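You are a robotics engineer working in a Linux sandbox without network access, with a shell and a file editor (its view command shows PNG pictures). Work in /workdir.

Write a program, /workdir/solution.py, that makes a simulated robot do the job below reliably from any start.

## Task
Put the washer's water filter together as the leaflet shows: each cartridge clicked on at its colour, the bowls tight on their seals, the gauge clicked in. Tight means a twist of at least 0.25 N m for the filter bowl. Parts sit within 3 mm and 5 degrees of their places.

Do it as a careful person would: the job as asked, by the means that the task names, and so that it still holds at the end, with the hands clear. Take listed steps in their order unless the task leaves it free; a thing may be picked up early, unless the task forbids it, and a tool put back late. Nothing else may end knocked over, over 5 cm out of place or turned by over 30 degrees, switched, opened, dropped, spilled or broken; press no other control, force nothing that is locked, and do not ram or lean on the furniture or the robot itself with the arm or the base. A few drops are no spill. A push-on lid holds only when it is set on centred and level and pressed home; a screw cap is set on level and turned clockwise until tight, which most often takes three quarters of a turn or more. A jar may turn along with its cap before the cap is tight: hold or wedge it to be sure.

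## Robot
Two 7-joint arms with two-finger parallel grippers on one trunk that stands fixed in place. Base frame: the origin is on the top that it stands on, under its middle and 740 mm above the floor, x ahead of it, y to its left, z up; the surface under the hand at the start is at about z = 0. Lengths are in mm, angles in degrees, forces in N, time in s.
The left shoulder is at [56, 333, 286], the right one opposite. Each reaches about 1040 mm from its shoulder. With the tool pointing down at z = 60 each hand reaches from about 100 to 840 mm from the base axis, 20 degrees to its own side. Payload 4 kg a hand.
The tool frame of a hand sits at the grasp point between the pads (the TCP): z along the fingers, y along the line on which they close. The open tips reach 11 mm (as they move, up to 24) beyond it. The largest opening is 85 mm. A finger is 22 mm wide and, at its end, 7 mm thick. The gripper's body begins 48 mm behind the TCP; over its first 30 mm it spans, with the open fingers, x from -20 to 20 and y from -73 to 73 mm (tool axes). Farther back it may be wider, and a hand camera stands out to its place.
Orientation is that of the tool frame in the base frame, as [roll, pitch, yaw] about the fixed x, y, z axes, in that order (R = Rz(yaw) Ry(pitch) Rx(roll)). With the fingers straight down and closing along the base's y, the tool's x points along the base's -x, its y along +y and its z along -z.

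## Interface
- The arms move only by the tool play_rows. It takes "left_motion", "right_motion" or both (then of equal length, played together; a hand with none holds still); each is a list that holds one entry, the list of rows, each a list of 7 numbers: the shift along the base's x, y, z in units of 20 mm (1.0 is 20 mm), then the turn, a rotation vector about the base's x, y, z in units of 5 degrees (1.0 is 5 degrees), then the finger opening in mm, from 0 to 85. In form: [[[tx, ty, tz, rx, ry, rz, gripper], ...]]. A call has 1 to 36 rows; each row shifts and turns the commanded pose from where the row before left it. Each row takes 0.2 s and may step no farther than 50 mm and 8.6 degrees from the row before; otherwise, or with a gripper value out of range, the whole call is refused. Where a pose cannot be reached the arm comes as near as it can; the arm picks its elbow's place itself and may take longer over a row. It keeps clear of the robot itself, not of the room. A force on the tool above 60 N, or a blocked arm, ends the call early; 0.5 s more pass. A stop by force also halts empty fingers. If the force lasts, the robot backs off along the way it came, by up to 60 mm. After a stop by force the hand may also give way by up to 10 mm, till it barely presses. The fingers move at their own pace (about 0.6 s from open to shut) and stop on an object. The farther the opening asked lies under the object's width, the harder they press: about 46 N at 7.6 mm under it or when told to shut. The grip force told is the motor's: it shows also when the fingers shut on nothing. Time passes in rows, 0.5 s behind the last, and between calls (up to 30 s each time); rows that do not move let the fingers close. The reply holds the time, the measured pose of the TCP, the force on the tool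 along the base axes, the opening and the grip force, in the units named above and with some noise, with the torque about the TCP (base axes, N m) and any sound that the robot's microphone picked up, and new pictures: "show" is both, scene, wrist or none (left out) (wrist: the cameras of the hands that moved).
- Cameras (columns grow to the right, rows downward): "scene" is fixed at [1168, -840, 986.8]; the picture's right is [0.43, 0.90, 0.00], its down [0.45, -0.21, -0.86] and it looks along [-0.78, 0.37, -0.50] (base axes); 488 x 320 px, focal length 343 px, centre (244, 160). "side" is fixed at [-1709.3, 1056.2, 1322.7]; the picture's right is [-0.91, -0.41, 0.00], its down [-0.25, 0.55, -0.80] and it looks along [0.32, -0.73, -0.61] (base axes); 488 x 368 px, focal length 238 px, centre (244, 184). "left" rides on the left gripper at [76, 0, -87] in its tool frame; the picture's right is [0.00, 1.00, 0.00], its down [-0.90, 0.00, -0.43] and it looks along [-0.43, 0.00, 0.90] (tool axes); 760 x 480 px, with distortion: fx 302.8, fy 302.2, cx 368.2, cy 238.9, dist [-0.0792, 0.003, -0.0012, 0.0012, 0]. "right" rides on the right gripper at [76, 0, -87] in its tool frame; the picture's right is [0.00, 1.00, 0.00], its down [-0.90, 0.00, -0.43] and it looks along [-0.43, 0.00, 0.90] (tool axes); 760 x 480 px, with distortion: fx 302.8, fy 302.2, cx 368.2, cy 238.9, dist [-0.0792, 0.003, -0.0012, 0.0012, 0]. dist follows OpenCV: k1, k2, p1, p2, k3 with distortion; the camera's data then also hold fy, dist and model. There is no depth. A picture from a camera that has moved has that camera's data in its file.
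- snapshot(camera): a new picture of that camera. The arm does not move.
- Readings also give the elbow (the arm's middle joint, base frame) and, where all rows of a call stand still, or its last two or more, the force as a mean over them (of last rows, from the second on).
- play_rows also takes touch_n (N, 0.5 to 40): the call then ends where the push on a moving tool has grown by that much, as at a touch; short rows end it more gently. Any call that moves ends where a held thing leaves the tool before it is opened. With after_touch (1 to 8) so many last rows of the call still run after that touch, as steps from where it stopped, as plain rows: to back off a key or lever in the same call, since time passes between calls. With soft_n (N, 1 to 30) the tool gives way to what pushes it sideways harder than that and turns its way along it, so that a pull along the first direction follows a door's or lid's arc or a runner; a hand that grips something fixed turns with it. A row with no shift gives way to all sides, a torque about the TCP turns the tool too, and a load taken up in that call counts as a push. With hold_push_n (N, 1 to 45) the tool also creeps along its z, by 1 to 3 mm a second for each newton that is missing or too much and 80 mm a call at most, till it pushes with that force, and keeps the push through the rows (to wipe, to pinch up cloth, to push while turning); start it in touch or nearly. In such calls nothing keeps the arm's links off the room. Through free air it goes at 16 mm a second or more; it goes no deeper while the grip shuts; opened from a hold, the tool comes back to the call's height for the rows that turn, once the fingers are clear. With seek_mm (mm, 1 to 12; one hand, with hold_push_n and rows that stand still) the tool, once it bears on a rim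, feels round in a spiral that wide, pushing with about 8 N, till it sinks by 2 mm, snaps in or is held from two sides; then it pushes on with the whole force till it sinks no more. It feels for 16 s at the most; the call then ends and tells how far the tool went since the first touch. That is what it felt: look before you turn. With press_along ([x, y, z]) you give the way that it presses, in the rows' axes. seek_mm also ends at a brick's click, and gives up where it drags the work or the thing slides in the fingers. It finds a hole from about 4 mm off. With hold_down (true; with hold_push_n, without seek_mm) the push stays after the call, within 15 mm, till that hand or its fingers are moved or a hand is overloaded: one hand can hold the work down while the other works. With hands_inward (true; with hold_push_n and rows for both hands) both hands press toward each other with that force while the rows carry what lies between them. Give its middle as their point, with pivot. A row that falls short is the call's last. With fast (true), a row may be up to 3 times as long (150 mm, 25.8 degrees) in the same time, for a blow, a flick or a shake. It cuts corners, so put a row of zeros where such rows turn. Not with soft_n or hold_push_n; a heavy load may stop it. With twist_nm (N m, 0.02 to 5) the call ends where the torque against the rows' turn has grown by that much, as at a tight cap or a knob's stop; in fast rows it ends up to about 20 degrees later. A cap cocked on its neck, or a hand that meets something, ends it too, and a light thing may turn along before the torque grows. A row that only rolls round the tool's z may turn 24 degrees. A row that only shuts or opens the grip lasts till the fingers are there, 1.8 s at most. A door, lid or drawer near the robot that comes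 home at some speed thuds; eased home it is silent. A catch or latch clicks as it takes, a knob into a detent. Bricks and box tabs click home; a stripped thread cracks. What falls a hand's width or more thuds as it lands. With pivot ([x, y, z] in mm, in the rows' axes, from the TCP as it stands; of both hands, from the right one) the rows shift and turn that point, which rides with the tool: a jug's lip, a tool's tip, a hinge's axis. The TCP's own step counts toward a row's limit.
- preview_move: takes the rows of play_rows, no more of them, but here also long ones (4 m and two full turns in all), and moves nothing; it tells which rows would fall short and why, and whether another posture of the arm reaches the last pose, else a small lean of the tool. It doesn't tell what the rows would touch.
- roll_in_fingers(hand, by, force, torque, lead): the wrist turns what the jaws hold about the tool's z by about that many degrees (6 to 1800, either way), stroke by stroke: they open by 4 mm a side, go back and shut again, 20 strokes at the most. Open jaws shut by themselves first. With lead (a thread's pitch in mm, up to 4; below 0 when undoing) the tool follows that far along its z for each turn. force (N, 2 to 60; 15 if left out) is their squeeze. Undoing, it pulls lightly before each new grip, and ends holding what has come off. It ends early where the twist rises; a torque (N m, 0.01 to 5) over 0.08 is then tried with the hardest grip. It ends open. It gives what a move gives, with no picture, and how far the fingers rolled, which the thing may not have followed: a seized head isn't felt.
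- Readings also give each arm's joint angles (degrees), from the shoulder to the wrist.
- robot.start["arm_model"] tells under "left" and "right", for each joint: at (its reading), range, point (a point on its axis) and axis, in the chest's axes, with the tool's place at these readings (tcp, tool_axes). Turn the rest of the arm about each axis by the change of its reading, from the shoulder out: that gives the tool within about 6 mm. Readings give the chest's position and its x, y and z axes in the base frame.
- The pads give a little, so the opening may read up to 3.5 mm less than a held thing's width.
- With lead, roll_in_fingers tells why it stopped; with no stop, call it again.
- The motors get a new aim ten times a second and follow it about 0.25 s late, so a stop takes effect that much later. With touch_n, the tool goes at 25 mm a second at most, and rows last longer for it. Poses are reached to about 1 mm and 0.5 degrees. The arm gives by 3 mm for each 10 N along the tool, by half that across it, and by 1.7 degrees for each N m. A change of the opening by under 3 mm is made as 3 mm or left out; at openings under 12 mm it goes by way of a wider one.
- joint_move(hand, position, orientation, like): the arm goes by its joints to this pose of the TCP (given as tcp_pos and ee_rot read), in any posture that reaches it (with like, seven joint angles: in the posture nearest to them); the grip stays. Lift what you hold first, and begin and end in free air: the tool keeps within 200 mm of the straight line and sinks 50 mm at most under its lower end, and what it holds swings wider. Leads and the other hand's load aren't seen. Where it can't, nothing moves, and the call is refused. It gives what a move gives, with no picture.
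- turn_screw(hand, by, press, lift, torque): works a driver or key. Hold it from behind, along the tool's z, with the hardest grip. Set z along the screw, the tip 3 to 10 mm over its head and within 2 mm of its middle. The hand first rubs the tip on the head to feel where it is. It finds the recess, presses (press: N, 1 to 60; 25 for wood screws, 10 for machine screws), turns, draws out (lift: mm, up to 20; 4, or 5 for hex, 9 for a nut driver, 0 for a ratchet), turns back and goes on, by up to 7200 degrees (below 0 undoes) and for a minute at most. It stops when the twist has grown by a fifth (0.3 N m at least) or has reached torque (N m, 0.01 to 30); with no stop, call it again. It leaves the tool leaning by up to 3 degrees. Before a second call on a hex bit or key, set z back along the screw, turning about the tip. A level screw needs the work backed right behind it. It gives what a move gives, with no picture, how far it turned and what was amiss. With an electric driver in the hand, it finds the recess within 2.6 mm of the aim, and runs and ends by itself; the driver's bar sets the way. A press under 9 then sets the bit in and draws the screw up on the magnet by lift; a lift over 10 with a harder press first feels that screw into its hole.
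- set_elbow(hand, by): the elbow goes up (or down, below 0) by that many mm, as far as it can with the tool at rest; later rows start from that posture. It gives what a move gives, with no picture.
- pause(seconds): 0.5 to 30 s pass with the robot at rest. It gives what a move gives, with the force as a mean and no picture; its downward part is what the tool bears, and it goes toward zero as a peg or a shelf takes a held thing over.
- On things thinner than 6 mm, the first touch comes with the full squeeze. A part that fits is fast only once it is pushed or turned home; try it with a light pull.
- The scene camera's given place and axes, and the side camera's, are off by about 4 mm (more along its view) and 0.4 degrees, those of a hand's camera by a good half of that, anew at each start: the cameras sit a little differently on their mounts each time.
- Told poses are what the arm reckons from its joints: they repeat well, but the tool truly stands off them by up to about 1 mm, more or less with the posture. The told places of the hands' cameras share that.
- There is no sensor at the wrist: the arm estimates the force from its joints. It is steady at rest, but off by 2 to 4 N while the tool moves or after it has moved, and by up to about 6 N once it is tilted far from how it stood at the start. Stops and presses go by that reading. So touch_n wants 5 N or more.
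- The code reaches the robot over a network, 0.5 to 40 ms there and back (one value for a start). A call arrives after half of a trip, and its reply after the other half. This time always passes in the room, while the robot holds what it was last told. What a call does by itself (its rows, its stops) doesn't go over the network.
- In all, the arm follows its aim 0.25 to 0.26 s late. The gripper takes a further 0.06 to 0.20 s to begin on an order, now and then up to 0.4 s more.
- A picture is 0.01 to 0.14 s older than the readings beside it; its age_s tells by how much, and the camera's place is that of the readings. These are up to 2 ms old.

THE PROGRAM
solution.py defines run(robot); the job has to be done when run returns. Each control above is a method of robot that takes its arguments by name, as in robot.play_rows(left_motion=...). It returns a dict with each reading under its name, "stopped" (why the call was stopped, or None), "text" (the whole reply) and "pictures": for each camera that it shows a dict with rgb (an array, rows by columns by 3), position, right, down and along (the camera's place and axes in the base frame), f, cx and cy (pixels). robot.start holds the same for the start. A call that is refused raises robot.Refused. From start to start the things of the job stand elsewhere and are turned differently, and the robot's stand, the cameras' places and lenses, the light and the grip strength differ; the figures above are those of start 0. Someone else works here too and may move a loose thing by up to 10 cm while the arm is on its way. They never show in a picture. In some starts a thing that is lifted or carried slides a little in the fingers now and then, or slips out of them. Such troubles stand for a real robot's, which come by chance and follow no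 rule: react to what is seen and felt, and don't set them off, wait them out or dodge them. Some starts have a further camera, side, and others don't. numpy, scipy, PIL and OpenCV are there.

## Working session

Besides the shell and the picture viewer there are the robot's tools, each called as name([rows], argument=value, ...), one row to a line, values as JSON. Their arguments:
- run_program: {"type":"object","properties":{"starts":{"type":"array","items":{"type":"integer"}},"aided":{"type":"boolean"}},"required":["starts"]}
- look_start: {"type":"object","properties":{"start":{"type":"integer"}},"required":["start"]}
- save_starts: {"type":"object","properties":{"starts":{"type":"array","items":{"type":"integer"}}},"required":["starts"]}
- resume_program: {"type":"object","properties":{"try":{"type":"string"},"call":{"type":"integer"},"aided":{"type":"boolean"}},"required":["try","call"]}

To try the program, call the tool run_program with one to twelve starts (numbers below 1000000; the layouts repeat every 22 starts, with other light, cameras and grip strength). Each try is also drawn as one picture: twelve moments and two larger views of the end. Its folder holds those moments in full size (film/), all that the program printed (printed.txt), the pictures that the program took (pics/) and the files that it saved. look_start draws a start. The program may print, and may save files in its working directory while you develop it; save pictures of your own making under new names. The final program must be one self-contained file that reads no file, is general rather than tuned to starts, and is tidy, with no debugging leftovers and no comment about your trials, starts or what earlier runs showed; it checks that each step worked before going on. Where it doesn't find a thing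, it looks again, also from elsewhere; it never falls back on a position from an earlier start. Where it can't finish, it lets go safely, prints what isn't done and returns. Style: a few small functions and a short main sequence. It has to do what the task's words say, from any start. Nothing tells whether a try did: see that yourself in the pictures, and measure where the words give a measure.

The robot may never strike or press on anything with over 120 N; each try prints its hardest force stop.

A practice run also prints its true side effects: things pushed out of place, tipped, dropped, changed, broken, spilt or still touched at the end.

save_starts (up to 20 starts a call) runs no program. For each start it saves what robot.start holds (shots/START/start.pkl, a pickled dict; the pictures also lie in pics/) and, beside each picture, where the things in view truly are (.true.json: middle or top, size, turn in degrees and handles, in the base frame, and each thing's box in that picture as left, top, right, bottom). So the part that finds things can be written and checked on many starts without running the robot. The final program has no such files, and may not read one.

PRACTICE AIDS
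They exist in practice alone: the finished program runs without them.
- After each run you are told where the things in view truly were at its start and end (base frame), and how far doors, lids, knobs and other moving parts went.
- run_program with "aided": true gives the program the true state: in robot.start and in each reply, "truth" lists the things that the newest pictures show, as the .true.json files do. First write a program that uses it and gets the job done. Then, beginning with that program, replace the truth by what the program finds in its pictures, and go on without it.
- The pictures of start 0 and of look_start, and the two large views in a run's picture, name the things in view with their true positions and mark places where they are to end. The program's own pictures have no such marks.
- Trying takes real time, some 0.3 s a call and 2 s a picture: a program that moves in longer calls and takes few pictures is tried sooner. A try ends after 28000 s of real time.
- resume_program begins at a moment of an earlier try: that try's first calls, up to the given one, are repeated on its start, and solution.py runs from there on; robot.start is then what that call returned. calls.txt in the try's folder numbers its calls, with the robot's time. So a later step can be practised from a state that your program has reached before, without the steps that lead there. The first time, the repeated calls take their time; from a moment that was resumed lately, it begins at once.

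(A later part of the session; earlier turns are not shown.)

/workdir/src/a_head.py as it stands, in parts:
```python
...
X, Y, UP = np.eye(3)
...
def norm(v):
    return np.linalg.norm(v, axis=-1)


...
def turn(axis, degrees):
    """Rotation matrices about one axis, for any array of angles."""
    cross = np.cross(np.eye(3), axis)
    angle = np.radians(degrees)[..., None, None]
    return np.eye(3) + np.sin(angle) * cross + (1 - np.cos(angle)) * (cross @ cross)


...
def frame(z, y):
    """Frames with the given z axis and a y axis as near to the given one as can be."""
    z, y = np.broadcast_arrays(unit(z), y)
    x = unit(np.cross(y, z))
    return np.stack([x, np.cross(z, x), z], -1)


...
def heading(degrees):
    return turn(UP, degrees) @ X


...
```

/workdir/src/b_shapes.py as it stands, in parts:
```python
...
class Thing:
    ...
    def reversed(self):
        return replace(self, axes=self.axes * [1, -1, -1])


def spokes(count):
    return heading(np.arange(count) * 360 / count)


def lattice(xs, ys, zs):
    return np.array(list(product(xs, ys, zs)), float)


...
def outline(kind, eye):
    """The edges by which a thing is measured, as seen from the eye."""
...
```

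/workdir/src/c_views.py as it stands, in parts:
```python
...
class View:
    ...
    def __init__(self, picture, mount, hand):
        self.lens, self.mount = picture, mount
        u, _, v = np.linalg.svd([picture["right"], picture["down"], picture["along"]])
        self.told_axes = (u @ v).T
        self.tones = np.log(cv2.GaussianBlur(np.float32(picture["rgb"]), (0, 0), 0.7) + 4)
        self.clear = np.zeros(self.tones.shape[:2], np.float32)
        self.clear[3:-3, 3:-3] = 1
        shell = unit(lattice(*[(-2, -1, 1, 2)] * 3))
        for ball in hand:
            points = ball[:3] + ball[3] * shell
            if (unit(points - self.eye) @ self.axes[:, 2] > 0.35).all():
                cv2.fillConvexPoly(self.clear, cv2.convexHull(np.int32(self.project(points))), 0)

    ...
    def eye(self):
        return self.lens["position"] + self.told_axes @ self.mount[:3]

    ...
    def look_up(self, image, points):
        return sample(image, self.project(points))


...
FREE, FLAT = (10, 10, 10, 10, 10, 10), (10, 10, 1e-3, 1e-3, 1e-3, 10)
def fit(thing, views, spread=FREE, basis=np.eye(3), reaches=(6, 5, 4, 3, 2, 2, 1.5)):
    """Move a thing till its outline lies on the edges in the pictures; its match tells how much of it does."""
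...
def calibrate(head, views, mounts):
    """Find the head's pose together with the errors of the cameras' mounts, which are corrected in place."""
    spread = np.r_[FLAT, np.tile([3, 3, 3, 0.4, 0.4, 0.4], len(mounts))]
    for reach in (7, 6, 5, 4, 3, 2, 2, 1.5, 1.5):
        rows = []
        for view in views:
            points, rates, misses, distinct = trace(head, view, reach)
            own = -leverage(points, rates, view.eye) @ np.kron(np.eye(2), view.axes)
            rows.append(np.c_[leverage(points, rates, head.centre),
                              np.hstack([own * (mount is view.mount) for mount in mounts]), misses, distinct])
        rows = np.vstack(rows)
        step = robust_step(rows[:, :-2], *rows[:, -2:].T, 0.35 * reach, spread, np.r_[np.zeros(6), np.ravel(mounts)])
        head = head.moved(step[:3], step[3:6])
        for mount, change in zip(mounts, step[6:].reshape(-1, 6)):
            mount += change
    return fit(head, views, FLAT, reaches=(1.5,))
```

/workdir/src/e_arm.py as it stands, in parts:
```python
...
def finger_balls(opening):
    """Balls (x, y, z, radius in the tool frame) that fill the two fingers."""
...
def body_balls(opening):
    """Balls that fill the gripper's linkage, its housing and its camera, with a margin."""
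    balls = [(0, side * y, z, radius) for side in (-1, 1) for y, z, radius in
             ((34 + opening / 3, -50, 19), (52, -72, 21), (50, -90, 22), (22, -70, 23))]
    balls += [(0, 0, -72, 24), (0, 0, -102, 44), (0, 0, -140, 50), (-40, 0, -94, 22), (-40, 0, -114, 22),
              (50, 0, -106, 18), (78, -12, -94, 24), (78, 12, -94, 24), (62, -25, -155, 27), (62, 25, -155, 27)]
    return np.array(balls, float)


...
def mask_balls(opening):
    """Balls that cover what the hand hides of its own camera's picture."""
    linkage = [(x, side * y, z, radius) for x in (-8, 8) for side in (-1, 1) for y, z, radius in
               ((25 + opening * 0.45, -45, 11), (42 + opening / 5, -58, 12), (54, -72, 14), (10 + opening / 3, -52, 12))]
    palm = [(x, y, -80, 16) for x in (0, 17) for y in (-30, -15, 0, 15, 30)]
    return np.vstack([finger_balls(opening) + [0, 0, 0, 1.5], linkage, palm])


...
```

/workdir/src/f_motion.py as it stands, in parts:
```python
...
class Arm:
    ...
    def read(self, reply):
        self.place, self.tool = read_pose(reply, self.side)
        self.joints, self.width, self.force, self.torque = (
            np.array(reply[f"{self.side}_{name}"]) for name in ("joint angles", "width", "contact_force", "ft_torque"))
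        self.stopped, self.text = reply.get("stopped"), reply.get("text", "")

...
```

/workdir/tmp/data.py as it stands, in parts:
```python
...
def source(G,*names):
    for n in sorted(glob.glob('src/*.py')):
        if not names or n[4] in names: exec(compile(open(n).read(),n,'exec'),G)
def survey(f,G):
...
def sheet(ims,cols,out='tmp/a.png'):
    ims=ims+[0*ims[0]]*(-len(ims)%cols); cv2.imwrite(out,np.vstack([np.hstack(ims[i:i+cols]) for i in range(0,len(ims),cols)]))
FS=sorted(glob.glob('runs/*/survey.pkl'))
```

View /workdir/tmp/b.png

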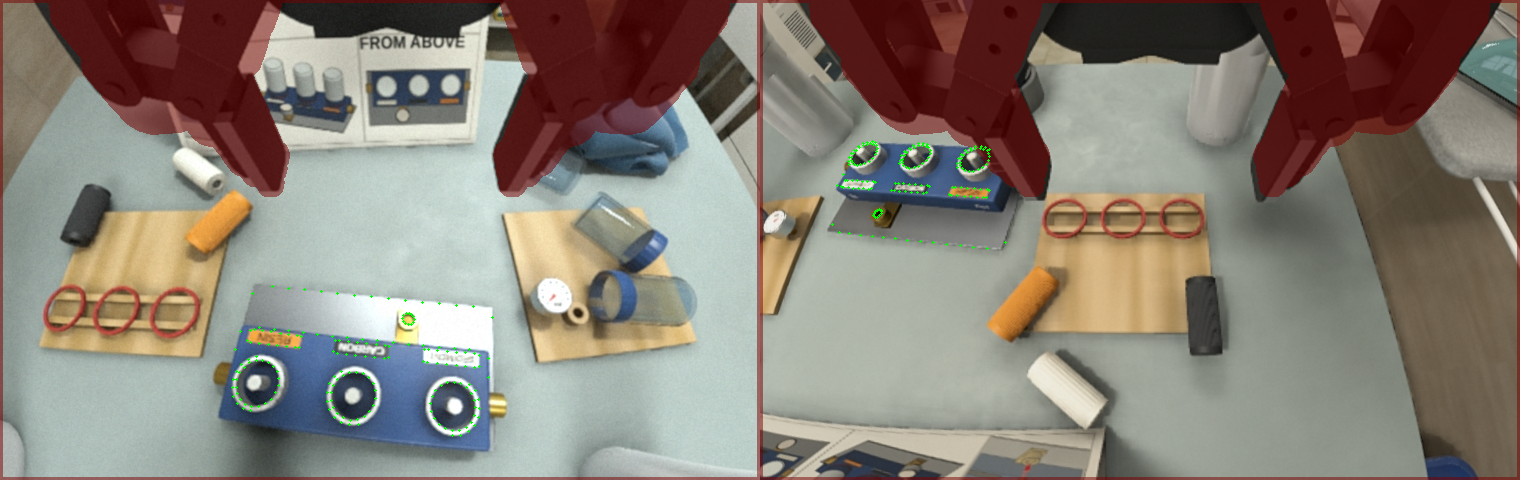

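```bash
cd /workdir && python3 - <<'E'
s=open('/workdir/src/e_arm.py').read()
s=s.replace("palm = [(x, y, -80, 16) for x in (0, 17) for y in (-30, -15, 0, 15, 30)]","palm = [(x, y, z, 13) for x, z in ((8, -58), (20, -74)) for y in (-24, -8, 8, 24)]")
s=s.replace("finger_balls(opening) + [0, 0, 0, 1.5]","finger_balls(opening) + [0, 0, 0, 2]")
s=s.replace("balls += [(0, 0, -72, 24), ","balls += [(x, y, -61, 13) for x in (-9, 9) for y in (-11, 11)]\n    balls += [")
open('/workdir/src/e_arm.py','w').write(s)
s=open('/workdir/src/c_views.py').read()
s=s.replace("[3, 3, 3, 0.4, 0.4, 0.4]","[2, 2, 4, 0.3, 0.3, 0.3]").replace("> 0.35).all()","> 0.25).all()")
open('/workdir/src/c_views.py','w').write(s)
E
cat > src/d_search.py <<'E'


# ---------------------------------------------------------------- finding things

CELL = 4
CORNER, CELLS = np.array([20.0, -720, 0]), (175, 340, 36)
CUES = ("red", "yellow", "wood", "dark", "white", "blue", "edges")


def ramp(value, low, high):
    return np.clip((value - low) / (high - low), 0, 1)


def table_tone(views):
    """The table's colour in one camera's pictures; all other colours are judged against it."""
    spots = lattice(range(100, 450, 10), range(-500, 450, 10), [0])
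    tones = np.vstack([view.look_up(view.tones, spots)[view.look_up(view.clear, spots) == 1] for view in views])
    return np.median(tones - tones[:, 1:2], 0) + np.median(tones[:, 1])


def cue_maps(view, table):
    tones = view.tones - table
    light = tones[..., 1]
    warm, cool = tones[..., 0] - light, tones[..., 2] - light
    colour = np.hypot(warm - 0.05, cool)
    bright = cv2.morphologyEx(tones[..., 0] - 2 * np.maximum(colour - 0.1, 0), cv2.MORPH_TOPHAT, np.ones((71, 71)))
    slope = np.hypot(*np.gradient(light))
    return np.dstack([ramp(tones @ RED, 0.15, 0.45), ramp(tones @ YELLOW, 0.45, 0.75), ramp(warm - cool, 0.2, 0.4),
                      ramp(-light - 1.5 * colour, 0.3, 0.65),
                      ramp(bright, 0.05, 0.3) * ramp(colour, 0.25, 0.12) * ramp(light, -0.1, 0.2),
                      ramp(tones @ BLUE, 0.2, 0.5), cv2.blur(ramp(slope, 0.015, 0.05), (3, 3))])


def cell_points():
    return np.float32(CORNER + CELL * np.moveaxis(np.indices(CELLS, np.float32), 0, -1))


def cue_volumes(views):
    """For each cue and each cell of the room above the table: in what share of the pictures it shows there."""
    points, total = cell_points(), np.zeros(CELLS + (len(CUES) + 1,), np.float32)
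    for view in views:
        table = table_tone([other for other in views if other.mount is view.mount])
        maps = np.float32(np.dstack([cue_maps(view, table), np.ones_like(view.clear)]) * view.clear[..., None])
        total += view.look_up(maps, points)
    return {cue: total[..., i] / np.maximum(total[..., -1], 3) for i, cue in enumerate(CUES)}


def tube(radius, heights, count=8):
    return np.vstack([radius * spokes(count) + height * UP for height in heights])


def lying(step, span=180):
    return frame(heading(np.arange(0, span, step)), UP)


def patterns(kind):
    """How a thing shows in the volumes: (cue, points that have it, points that lack it, stances, heights)."""
    upright = np.eye(3)[None]
    if kind == "head":
        body = np.vstack([lattice((-116, -42, 42, 116), (-28, -12, 12, 27), [36]), NECKS + [0, -28, 36]])
        rest = np.vstack([lattice((-128, 128), (-40, 25), [36]), lattice(range(-100, 101, 40), (-58, 46), [36]),
                          NECKS + LABEL + 14 * X, NECKS + LABEL - 14 * X])
        return [("blue", body, rest, turn(UP, np.arange(0, 360, 4)), (0, 0))]
    if kind == "leaflet":
        return [("edges", outline(kind, UP)[::2, :3], lattice([-12], range(-200, 201, 40), [0]),
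                 turn(UP, np.arange(-36, 37, 3)), (0, 0))]
    if kind == "ring":
        tilted = frame(UP + np.vstack([0.35 * spokes(6), 0.9 * spokes(8)]), Y)
        return [("red", tube(25.5, [0], 16), np.vstack([tube(14, [0]), tube(36, [0])]), np.vstack([upright, tilted]), (0, 60))]
    if kind == "bowl":
        collar = tube(26, [-38], 12)
        return [("blue", collar + 38 * UP, tube(37, [0], 12), upright, (4, 60)),
                ("blue", collar + 38 * UP, np.vstack([tube(20, (-20, 20), 4), [36 * X, -36 * X]]), lying(12), (24, 70))]
    if kind == "gauge":
        return [("white", tube(10, [16.5]), tube(26, [16.5], 12), upright, (12, 60)),
                ("yellow", tube(2, (-12, -6, 0), 3), tube(14, [-10]), np.vstack([lying(20, 360), upright * [1, -1, -1]]), (12, 60))]
    cue = {"sediment": "white", "carbon": "dark", "resin": "yellow"}[kind]
    flanks = np.vstack([lattice((-25, 25), [0], (-30, -10, 10, 30)), lattice((-8, 8), [0], (-50, 50))])
    return [(cue, tube(9, (-28, 0, 28), 4), tube(26, (-28, 0, 28), 6), upright, (36, 100)),
            (cue, lattice((-9, 9), [0], (-32, -16, 0, 16, 32)), flanks, lying(12), (12, 72))]


def match_pattern(volume, inside, outside, stances, heights):
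    """For each place on the table: the best score of the pattern, and its stance and height."""
    pad = int(norm(np.vstack([inside, outside])).max() / CELL) + 2
    padded = np.pad(np.moveaxis(volume, 2, 0), pad, "edge")
    low, high = np.array(heights) // CELL

    def mean(points):
        cells = np.int32(np.round(points / CELL)) + pad
        return sum(padded[z + low:z + high + 1, x:x + CELLS[0], y:y + CELLS[1]] for x, y, z in cells) / len(cells)

    best, chosen, level = np.zeros((3,) + CELLS[:2])
    for index, stance in enumerate(stances):
        score = mean(inside @ stance.T) - mean(outside @ stance.T)
        better = score.max(0) > best
        best[better], chosen[better], level[better] = score[:, better].max(0), index, score[:, better].argmax(0) + low
    return best, np.int32(chosen), level


def candidates(kind, volumes, count):
    """The likeliest poses of a thing; match holds the pattern's score."""
    found = []
    for cue, inside, outside, stances, heights in patterns(kind):
        best, chosen, level = match_pattern(volumes[cue], inside, outside, stances, heights)
        peaks = np.argwhere((best == ndimage.maximum_filter(best, 7)) & (best > 0.12))
        for x, y in sorted(peaks, key=lambda peak: -best[tuple(peak)])[:count]:
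            found.append(Thing(kind, CORNER + CELL * np.array([x, y, level[x, y]]), stances[chosen[x, y]], best[x, y]))
    if kind == "bowl":
        found = [replace(way, centre=way.centre + 38 * way.axis) for collar in found for way in (collar, collar.reversed())]
    return found
E
cat > tmp/t7.py <<'E'
import sys; sys.path.insert(0,'tmp')
from data import *
G=globals(); source(G,*'abcde')
NAME={'ring':'seal ring','bowl':'filter bowl','gauge':'pressure gauge','head':'filter head','leaflet':'filter leaflet'}
for f in [FS[int(a)] for a in sys.argv[1].split(',')]:
    V,M,T=survey(f,G); t0=time.time(); vol=cue_volumes(V); t1=time.time()
    hs=candidates('head',vol,2); h=calibrate(hs[0],V,M); print(f[5:-11],'head',[round(c.match,2) for c in hs],round(h.match,2),hs[0].centre-h.centre,round(t1-t0,1),round(time.time()-t1,1))
    vol=cue_volumes(V)
    sheet([cv2.resize(np.uint8(255*vol[c][::-1,::-1,z//4].clip(0,1)),None,fx=1.5,fy=1.5) for c,z in (('red',20),('yellow',20),('wood',8),('dark',20),('white',20),('white',40),('blue',32),('blue',12),('edges',0))],3)
    for kind in sys.argv[2].split(','):
        t0=time.time(); cs=candidates(kind,vol,5); out=[]
        for c in cs:
            g=fit(c,V,FLAT if kind=='leaflet' else FREE); ts=[t for t in T if t['name']==NAME.get(kind,kind+' cartridge')]; t=min(ts,key=lambda t:norm(g.centre-t['centre'])); e=g.centre-t['centre']
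            out.append(f"{c.match:.2f}/{g.match:.2f}"+(f"*{e}" if norm(e)<12 or kind=='leaflet' else ''))
        print('  ',kind,' '.join(out),round(time.time()-t0,1))
E
python3 tmp/t7.py 0,3 ring,sediment,carbon,resin,bowl,gauge,leaflet
```

```text
011_start3 head [np.float64(0.56), np.float64(0.44)] 0.55 [ 4.3  3.9 -0. ] 1.6 0.4
   ring 0.88/0.99*[-0.5 -0.2  0. ] 0.83/0.94*[-0.3 -1.2 -0.5] 0.81/0.96*[ 0.1 -0.7 -0.1] 0.24/0.18 0.24/0.22 0.4
   sediment 0.58/0.86*[-0.4 -1.  -0.9] 0.40/0.40 0.40/0.29 0.40/0.45 0.38/0.37 0.58/0.52 0.50/0.39 0.50/0.35 0.47/0.39 0.47/0.29 0.8
   carbon 0.43/0.29 0.37/0.23 0.34/0.34 0.34/0.37 0.32/0.30 0.81/0.80*[-0.9 -0.8 -1.4] 0.57/0.42 0.56/0.48 0.53/0.40 0.47/0.39 0.8
   resin 0.45/0.32 0.40/0.37 0.31/0.21 0.18/0.11 0.17/0.15 0.94/0.92*[-0.7 -0.3 -0.6] 0.34/0.12 0.28/0.28 0.28/0.27 0.28/0.26 0.8
   bowl 0.34/0.21 0.34/0.24 0.34/0.25 0.34/0.25 0.34/0.23 0.34/0.25 0.33/0.27 0.33/0.30 0.32/0.22 0.32/0.24 0.51/0.46 0.51/0.65*[-0.2 -2.9  0.5] 0.47/0.31 0.47/0.22 0.46/0.18 0.46/0.21 0.46/0.25 0.46/0.21 0.44/0.19 0.44/0.24 1.8
   gauge 0.91/0.78*[-0.8 -1.1 -2.1] 0.73/0.48 0.57/0.36 0.55/0.47 0.55/0.36 0.69/0.51 0.68/0.53 0.65/0.54 0.64/0.40 0.62/0.33 1.0
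   leaflet 0.51/0.59*[ -96.2    4.3 -133. ] 0.48/0.52*[ -95.1   23.8 -133. ] 0.44/0.38*[-105.7 -174.8 -133. ] 0.43/0.39*[-109.6 -258.9 -133. ] 0.41/0.40*[-101.6  -95.7 -133. ] 0.3
012_start5 head [np.float64(0.5), np.float64(0.44)] 0.88 [-1.8 -0.4  0. ] 1.6 0.4
   ring 0.85/1.00*[-0.4  0.6 -0.2] 0.84/1.00*[ 0.4  0.5 -0.2] 0.84/0.99*[ 0.   0.5 -0.1] 0.24/0.23 0.24/0.22 0.5
   sediment 0.59/0.89*[0.3 0.5 0.1] 0.42/0.38 0.40/0.42 0.39/0.50 0.39/0.44 0.63/0.46 0.59/0.51 0.56/0.32 0.55/0.44 0.54/0.35 0.8
   carbon 0.47/0.23 0.39/0.26 0.39/0.38 0.37/0.47 0.36/0.38 0.85/0.87*[-0.1  0.5 -0.6] 0.55/0.47 0.55/0.51 0.51/0.46 0.48/0.54 0.8
   resin 0.42/0.28 0.39/0.32 0.23/0.23 0.16/0.17 0.15/0.18 0.92/0.94*[-0.1  0.2 -0.1] 0.28/0.13 0.25/0.18 0.24/0.19 0.24/0.29 0.7
   bowl 0.32/0.22 0.32/0.25 0.32/0.22 0.32/0.21 0.31/0.23 0.31/0.23 0.31/0.26 0.31/0.26 0.31/0.20 0.31/0.20 0.55/0.66*[-1.4  0.3 -0.3] 0.55/0.41 0.52/0.70*[0.6 1.3 0.5] 0.52/0.43 0.47/0.23 0.47/0.23 0.46/0.14 0.46/0.23 0.44/0.19 0.44/0.23 1.8
   gauge 0.98/0.82*[-0.5 -0.1 -2.2] 0.72/0.52 0.72/0.47 0.60/0.52 0.60/0.38 0.71/0.38 0.69/0.43 0.63/0.57 0.60/0.52 0.60/0.45 0.9
   leaflet 0.54/0.57*[ -93.5  -30.1 -133. ] 0.43/0.54*[ -96.7    8.  -133. ] 0.40/0.50*[ -98.6   30.8 -133. ] 0.40/0.62*[ 128.2  377.7 -133. ] 0.39/0.64*[ 128.2  395.1 -133. ] 0.4
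```

View /workdir/tmp/a.png

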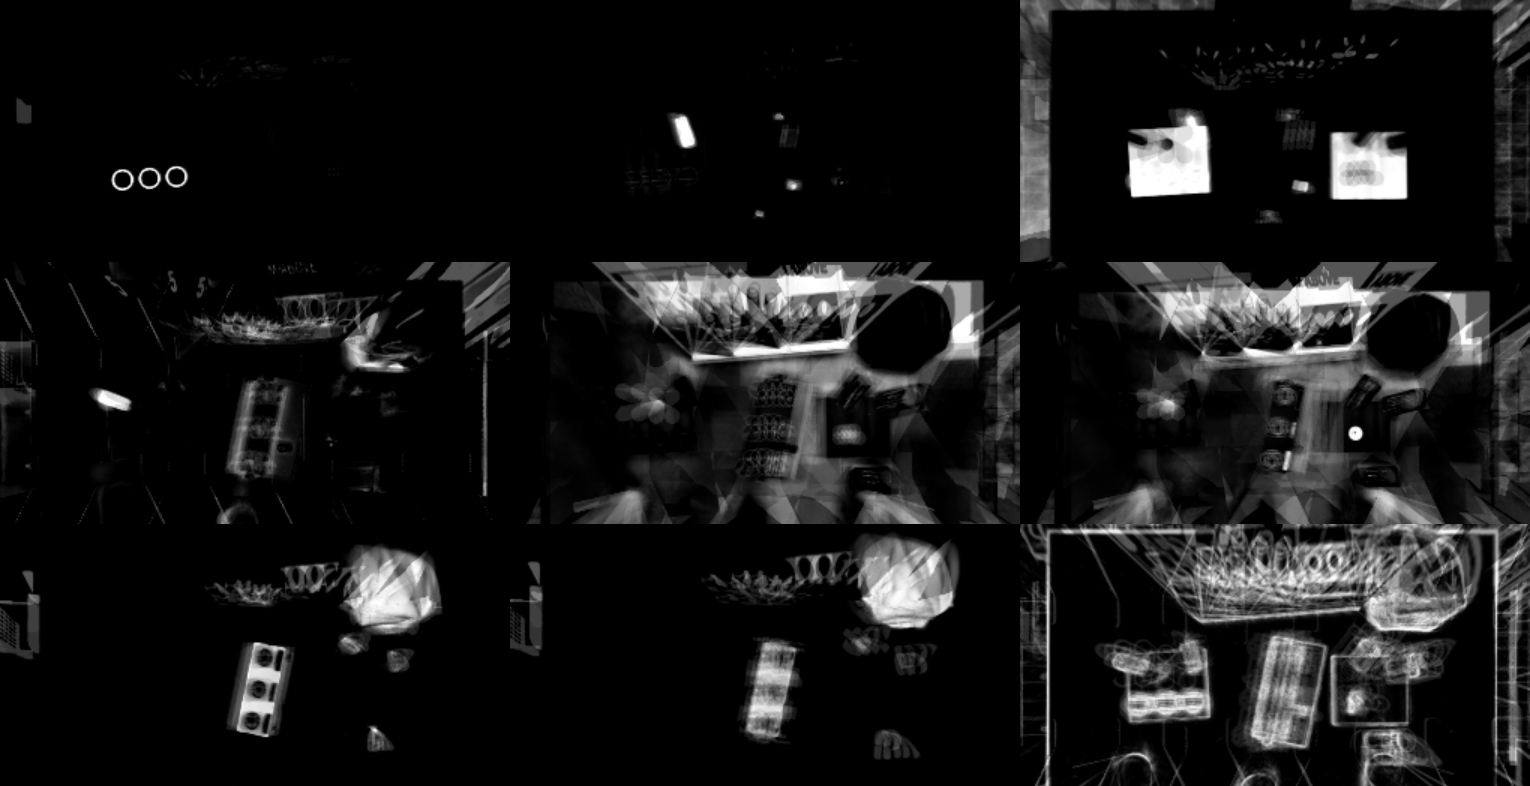

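```bash
cd /workdir && ls && wc -l src/*.py
```

```text
exp
pics
runs
shots
solution.py
src
start0
tmp
  120 src/a_head.py
  108 src/b_shapes.py
  116 src/c_views.py
  111 src/d_search.py
  142 src/e_arm.py
   99 src/f_motion.py
  696 total
```

```bash
cd /workdir && cat src/a_head.py src/b_shapes.py
```

```text
"""Assemble the water filter: seals, cartridges, bowls and gauge, in the leaflet's order.

Lengths are in mm and angles in degrees, all in the robot's base frame unless said otherwise.
"""
from dataclasses import dataclass, field, replace
from itertools import product

import cv2
import numpy as np
from scipy import ndimage
from scipy.spatial.transform import Rotation

X, Y, UP = np.eye(3)


class Setback(Exception):
    """A step did not work; the scene has to be looked at again."""


# ---------------------------------------------------------------- geometry

def norm(v):
    return np.linalg.norm(v, axis=-1)


def unit(v):
    v = np.asarray(v, float)
    return v / np.maximum(norm(v), 1e-9)[..., None]


def dot(a, b):
    return np.einsum("...i,...i", a, b)


def apply(turns, v):
    return np.einsum("...ij,...j->...i", turns, v)


def flipped(turns):
    return np.swapaxes(turns, -1, -2)


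def turn(axis, degrees):
    """Rotation matrices about one axis, for any array of angles."""
    cross = np.cross(np.eye(3), axis)
    angle = np.radians(degrees)[..., None, None]
    return np.eye(3) + np.sin(angle) * cross + (1 - np.cos(angle)) * (cross @ cross)


def rotvec(turns):
    return Rotation.from_matrix(turns.reshape(-1, 3, 3)).as_rotvec(degrees=True).reshape(turns.shape[:-1])


def from_rotvec(v):
    return Rotation.from_rotvec(v, degrees=True).as_matrix()


def frame(z, y):
    """Frames with the given z axis and a y axis as near to the given one as can be."""
    z, y = np.broadcast_arrays(unit(z), y)
    x = unit(np.cross(y, z))
    return np.stack([x, np.cross(z, x), z], -1)


def frame_about(z):
    return frame(z, Y if abs(z[1]) < 0.8 else X)


def heading(degrees):
    return turn(UP, degrees) @ X


def angle_between(a, b):
    return np.degrees(np.arccos(np.clip(dot(unit(a), unit(b)), -1, 1)))


@dataclass
class Box:
    centre: np.ndarray
    axes: np.ndarray
    half: tuple

    def distance(self, points):
        out = np.abs((points - self.centre) @ self.axes) - self.half
        return norm(np.maximum(out, 0)) + np.minimum(out.max(-1), 0)


@dataclass
class Cylinder:
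    centre: np.ndarray
    axis: np.ndarray
    radius: float
    half: float

    def distance(self, points):
        offset = points - self.centre
        along = offset @ self.axis
        side = np.sqrt(np.maximum(dot(offset, offset) - along ** 2, 0)) - self.radius
        end = np.abs(along) - self.half
        return np.hypot(np.maximum(side, 0), np.maximum(end, 0)) + np.minimum(np.maximum(side, end), 0)


@dataclass
class Rod:
    start: np.ndarray
    end: np.ndarray
    radius: float

    def distance(self, points):
        span, offset = self.end - self.start, points - self.start
        share = np.clip(offset @ span / (span @ span), 0, 1)
        return norm(offset - share[..., None] * span) - self.radius


def clearance(points, radii, solids):
    """Least gap between a set of balls (last but one axis) and the solids or the table."""
    gap = points[..., 2]
    for solid in solids:
        gap = np.minimum(gap, solid.distance(points))
    return (gap - radii).min(-1)


# ---------------------------------------------------------------- the things, each in its own frame
# A part's z axis points up when it is fitted. The head's origin lies on the table under its middle neck.

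CARTRIDGES = ("sediment", "carbon", "resin")
SIZES = {"ring": (27.5, 2), "bowl": (27, 45), "gauge": (19, 16.5), **dict.fromkeys(CARTRIDGES, (16, 39))}
NECKS = np.array([[-85.0, 0, 0], [0, 0, 0], [85, 0, 0]])
PORT = np.array([-42.5, -75, 0])
LABEL = np.array([0, -40, 36.0])
BLOCK_TOP, NECK_TOP, SPIGOT_TOP, PORT_TOP = 36, 52, 60, 24
PAGE = turn(Y, -60)

# Weights on log RGB that make a material brighter than what is around it; ANY takes every contrast.
RED, YELLOW, BLUE, LIGHT, ANY = np.array([[1, -1.6, 0.6], [0.3, 0.7, -1], [-1, 0, 1], [0.6, 0.3, 0.1], [0, 0, 0]])


@dataclass
class Thing:
    kind: str
    centre: np.ndarray
    axes: np.ndarray
    match: float = 0

    @property
    def axis(self):
        return self.axes[:, 2]

    def at(self, points):
        return self.centre + points @ self.axes.T

    def moved(self, shift, swing):
        return replace(self, centre=self.centre + shift, axes=from_rotvec(swing) @ self.axes)

    def reversed(self):
        return replace(self, axes=self.axes * [1, -1, -1])


def spokes(count):
    return heading(np.arange(count) * 360 / count)


def lattice(xs, ys, zs):
    return np.array(list(product(xs, ys, zs)), float)


def edge(points, outward, along, tone, keep=slice(None)):
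    """Rows of point, outward direction, tangent and tone that describe a visible edge."""
    return np.hstack(np.broadcast_arrays(points, outward, along, tone))[keep]


def circle(centre, radius, tone, count=24, keep=slice(None)):
    out = spokes(count)
    return edge(centre + radius * out, out, np.cross(UP, out), tone, keep)


def rectangle(centre, half_x, half_y, tone, spacing=12):
    sides = []
    for out, along, reach, span in ((X, Y, half_x, half_y), (Y, X, half_y, half_x)):
        steps = np.linspace(-0.85, 0.85, max(int(2 * span / spacing), 2))[:, None] * span * along
        sides += [edge(centre + sign * reach * out + steps, sign * out, along, tone) for sign in (1, -1)]
    return np.vstack(sides)


def silhouette(eye, radius, low, high, tone, ends=(-1, 1)):
    """The outline of a cylinder about the z axis as it is seen from the eye."""
    edges, out, away = [np.empty((0, 12))], spokes(28), np.hypot(*eye[:2])
    if away > radius:
        heights = np.linspace(low + 2, high - 2, int((high - low) / 6) + 2)[:, None] * UP
        for side in heading(np.degrees(np.arctan2(eye[1], eye[0]) + np.arccos(radius / away) * np.array([1, -1]))):
            edges.append(edge(radius * side + heights, side, UP, tone))
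    for end in ends:
        height = high if end > 0 else low
        rim = (out @ eye > radius) != (end * (eye[2] - height) > 0)
        edges.append(edge(radius * out + height * UP, out + end * UP, np.cross(UP, out), tone, rim))
    return np.vstack(edges)


def head_outline(eye):
    edges = [circle(PORT + PORT_TOP * UP, 5.8, -LIGHT, 12), rectangle(np.array([0, -29.5, 3]), 135, 70, ANY, 20)]
    edges[1] = edges[1][edges[1][:, 1] < -75]
    block = rectangle(np.array([0, -8.0, BLOCK_TOP]), 120, 41, BLUE, 16)
    edges.append(block[(dot(eye - block[:, :3], block[:, 3:6]) < 0) & (block[:, 1] < -20)])
    for neck in NECKS:
        far = spokes(20) @ unit((eye - neck) * [1, 1, 0]) < -0.1
        edges += [rectangle(neck + LABEL, 26, 6, -BLUE, 8), circle(neck + 51 * UP, 22.7, LIGHT, 20, far),
                  circle(neck + 51 * UP, 19, -LIGHT, 20)]
    return np.vstack(edges)


def outline(kind, eye):
    """The edges by which a thing is measured, as seen from the eye."""
    if kind == "head":
        return head_outline(eye)
    if kind == "leaflet":
        page = rectangle(np.array([150.0, 0, 0]), 150, 210, ANY, 12)
        return (page[page[:, 0] < 150].reshape(-1, 4, 3) @ PAGE.T * [[1], [1], [1], [0]]).reshape(-1, 12)
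    if kind == "ring":
        out = spokes(32)
        across = unit(np.cross(np.cross(UP, out), eye - 25.5 * out))
        return np.vstack([edge(25.5 * out + 2 * side, side, np.cross(UP, out), RED) for side in (across, -across)])
    if kind == "bowl":
        return np.vstack([silhouette(eye, 27, -45, -31, BLUE), silhouette(eye, 26, -29, 45, -LIGHT, (1,))])
    if kind == "gauge":
        dial = circle(16.5 * UP, 17.5, LIGHT, keep=slice(24 * (eye[2] > 0.2 * norm(eye))))
        stem = silhouette(eye, 4.8, -16.5, -3, YELLOW, (-1,))
        return np.vstack([silhouette(eye, 19, 3, 16.5, ANY), dial, stem[:len(stem) * (eye[2] < 0.4 * norm(eye))]])
    return silhouette(eye, 16, -39, 39, {"sediment": ANY, "carbon": -LIGHT, "resin": YELLOW}[kind])
```

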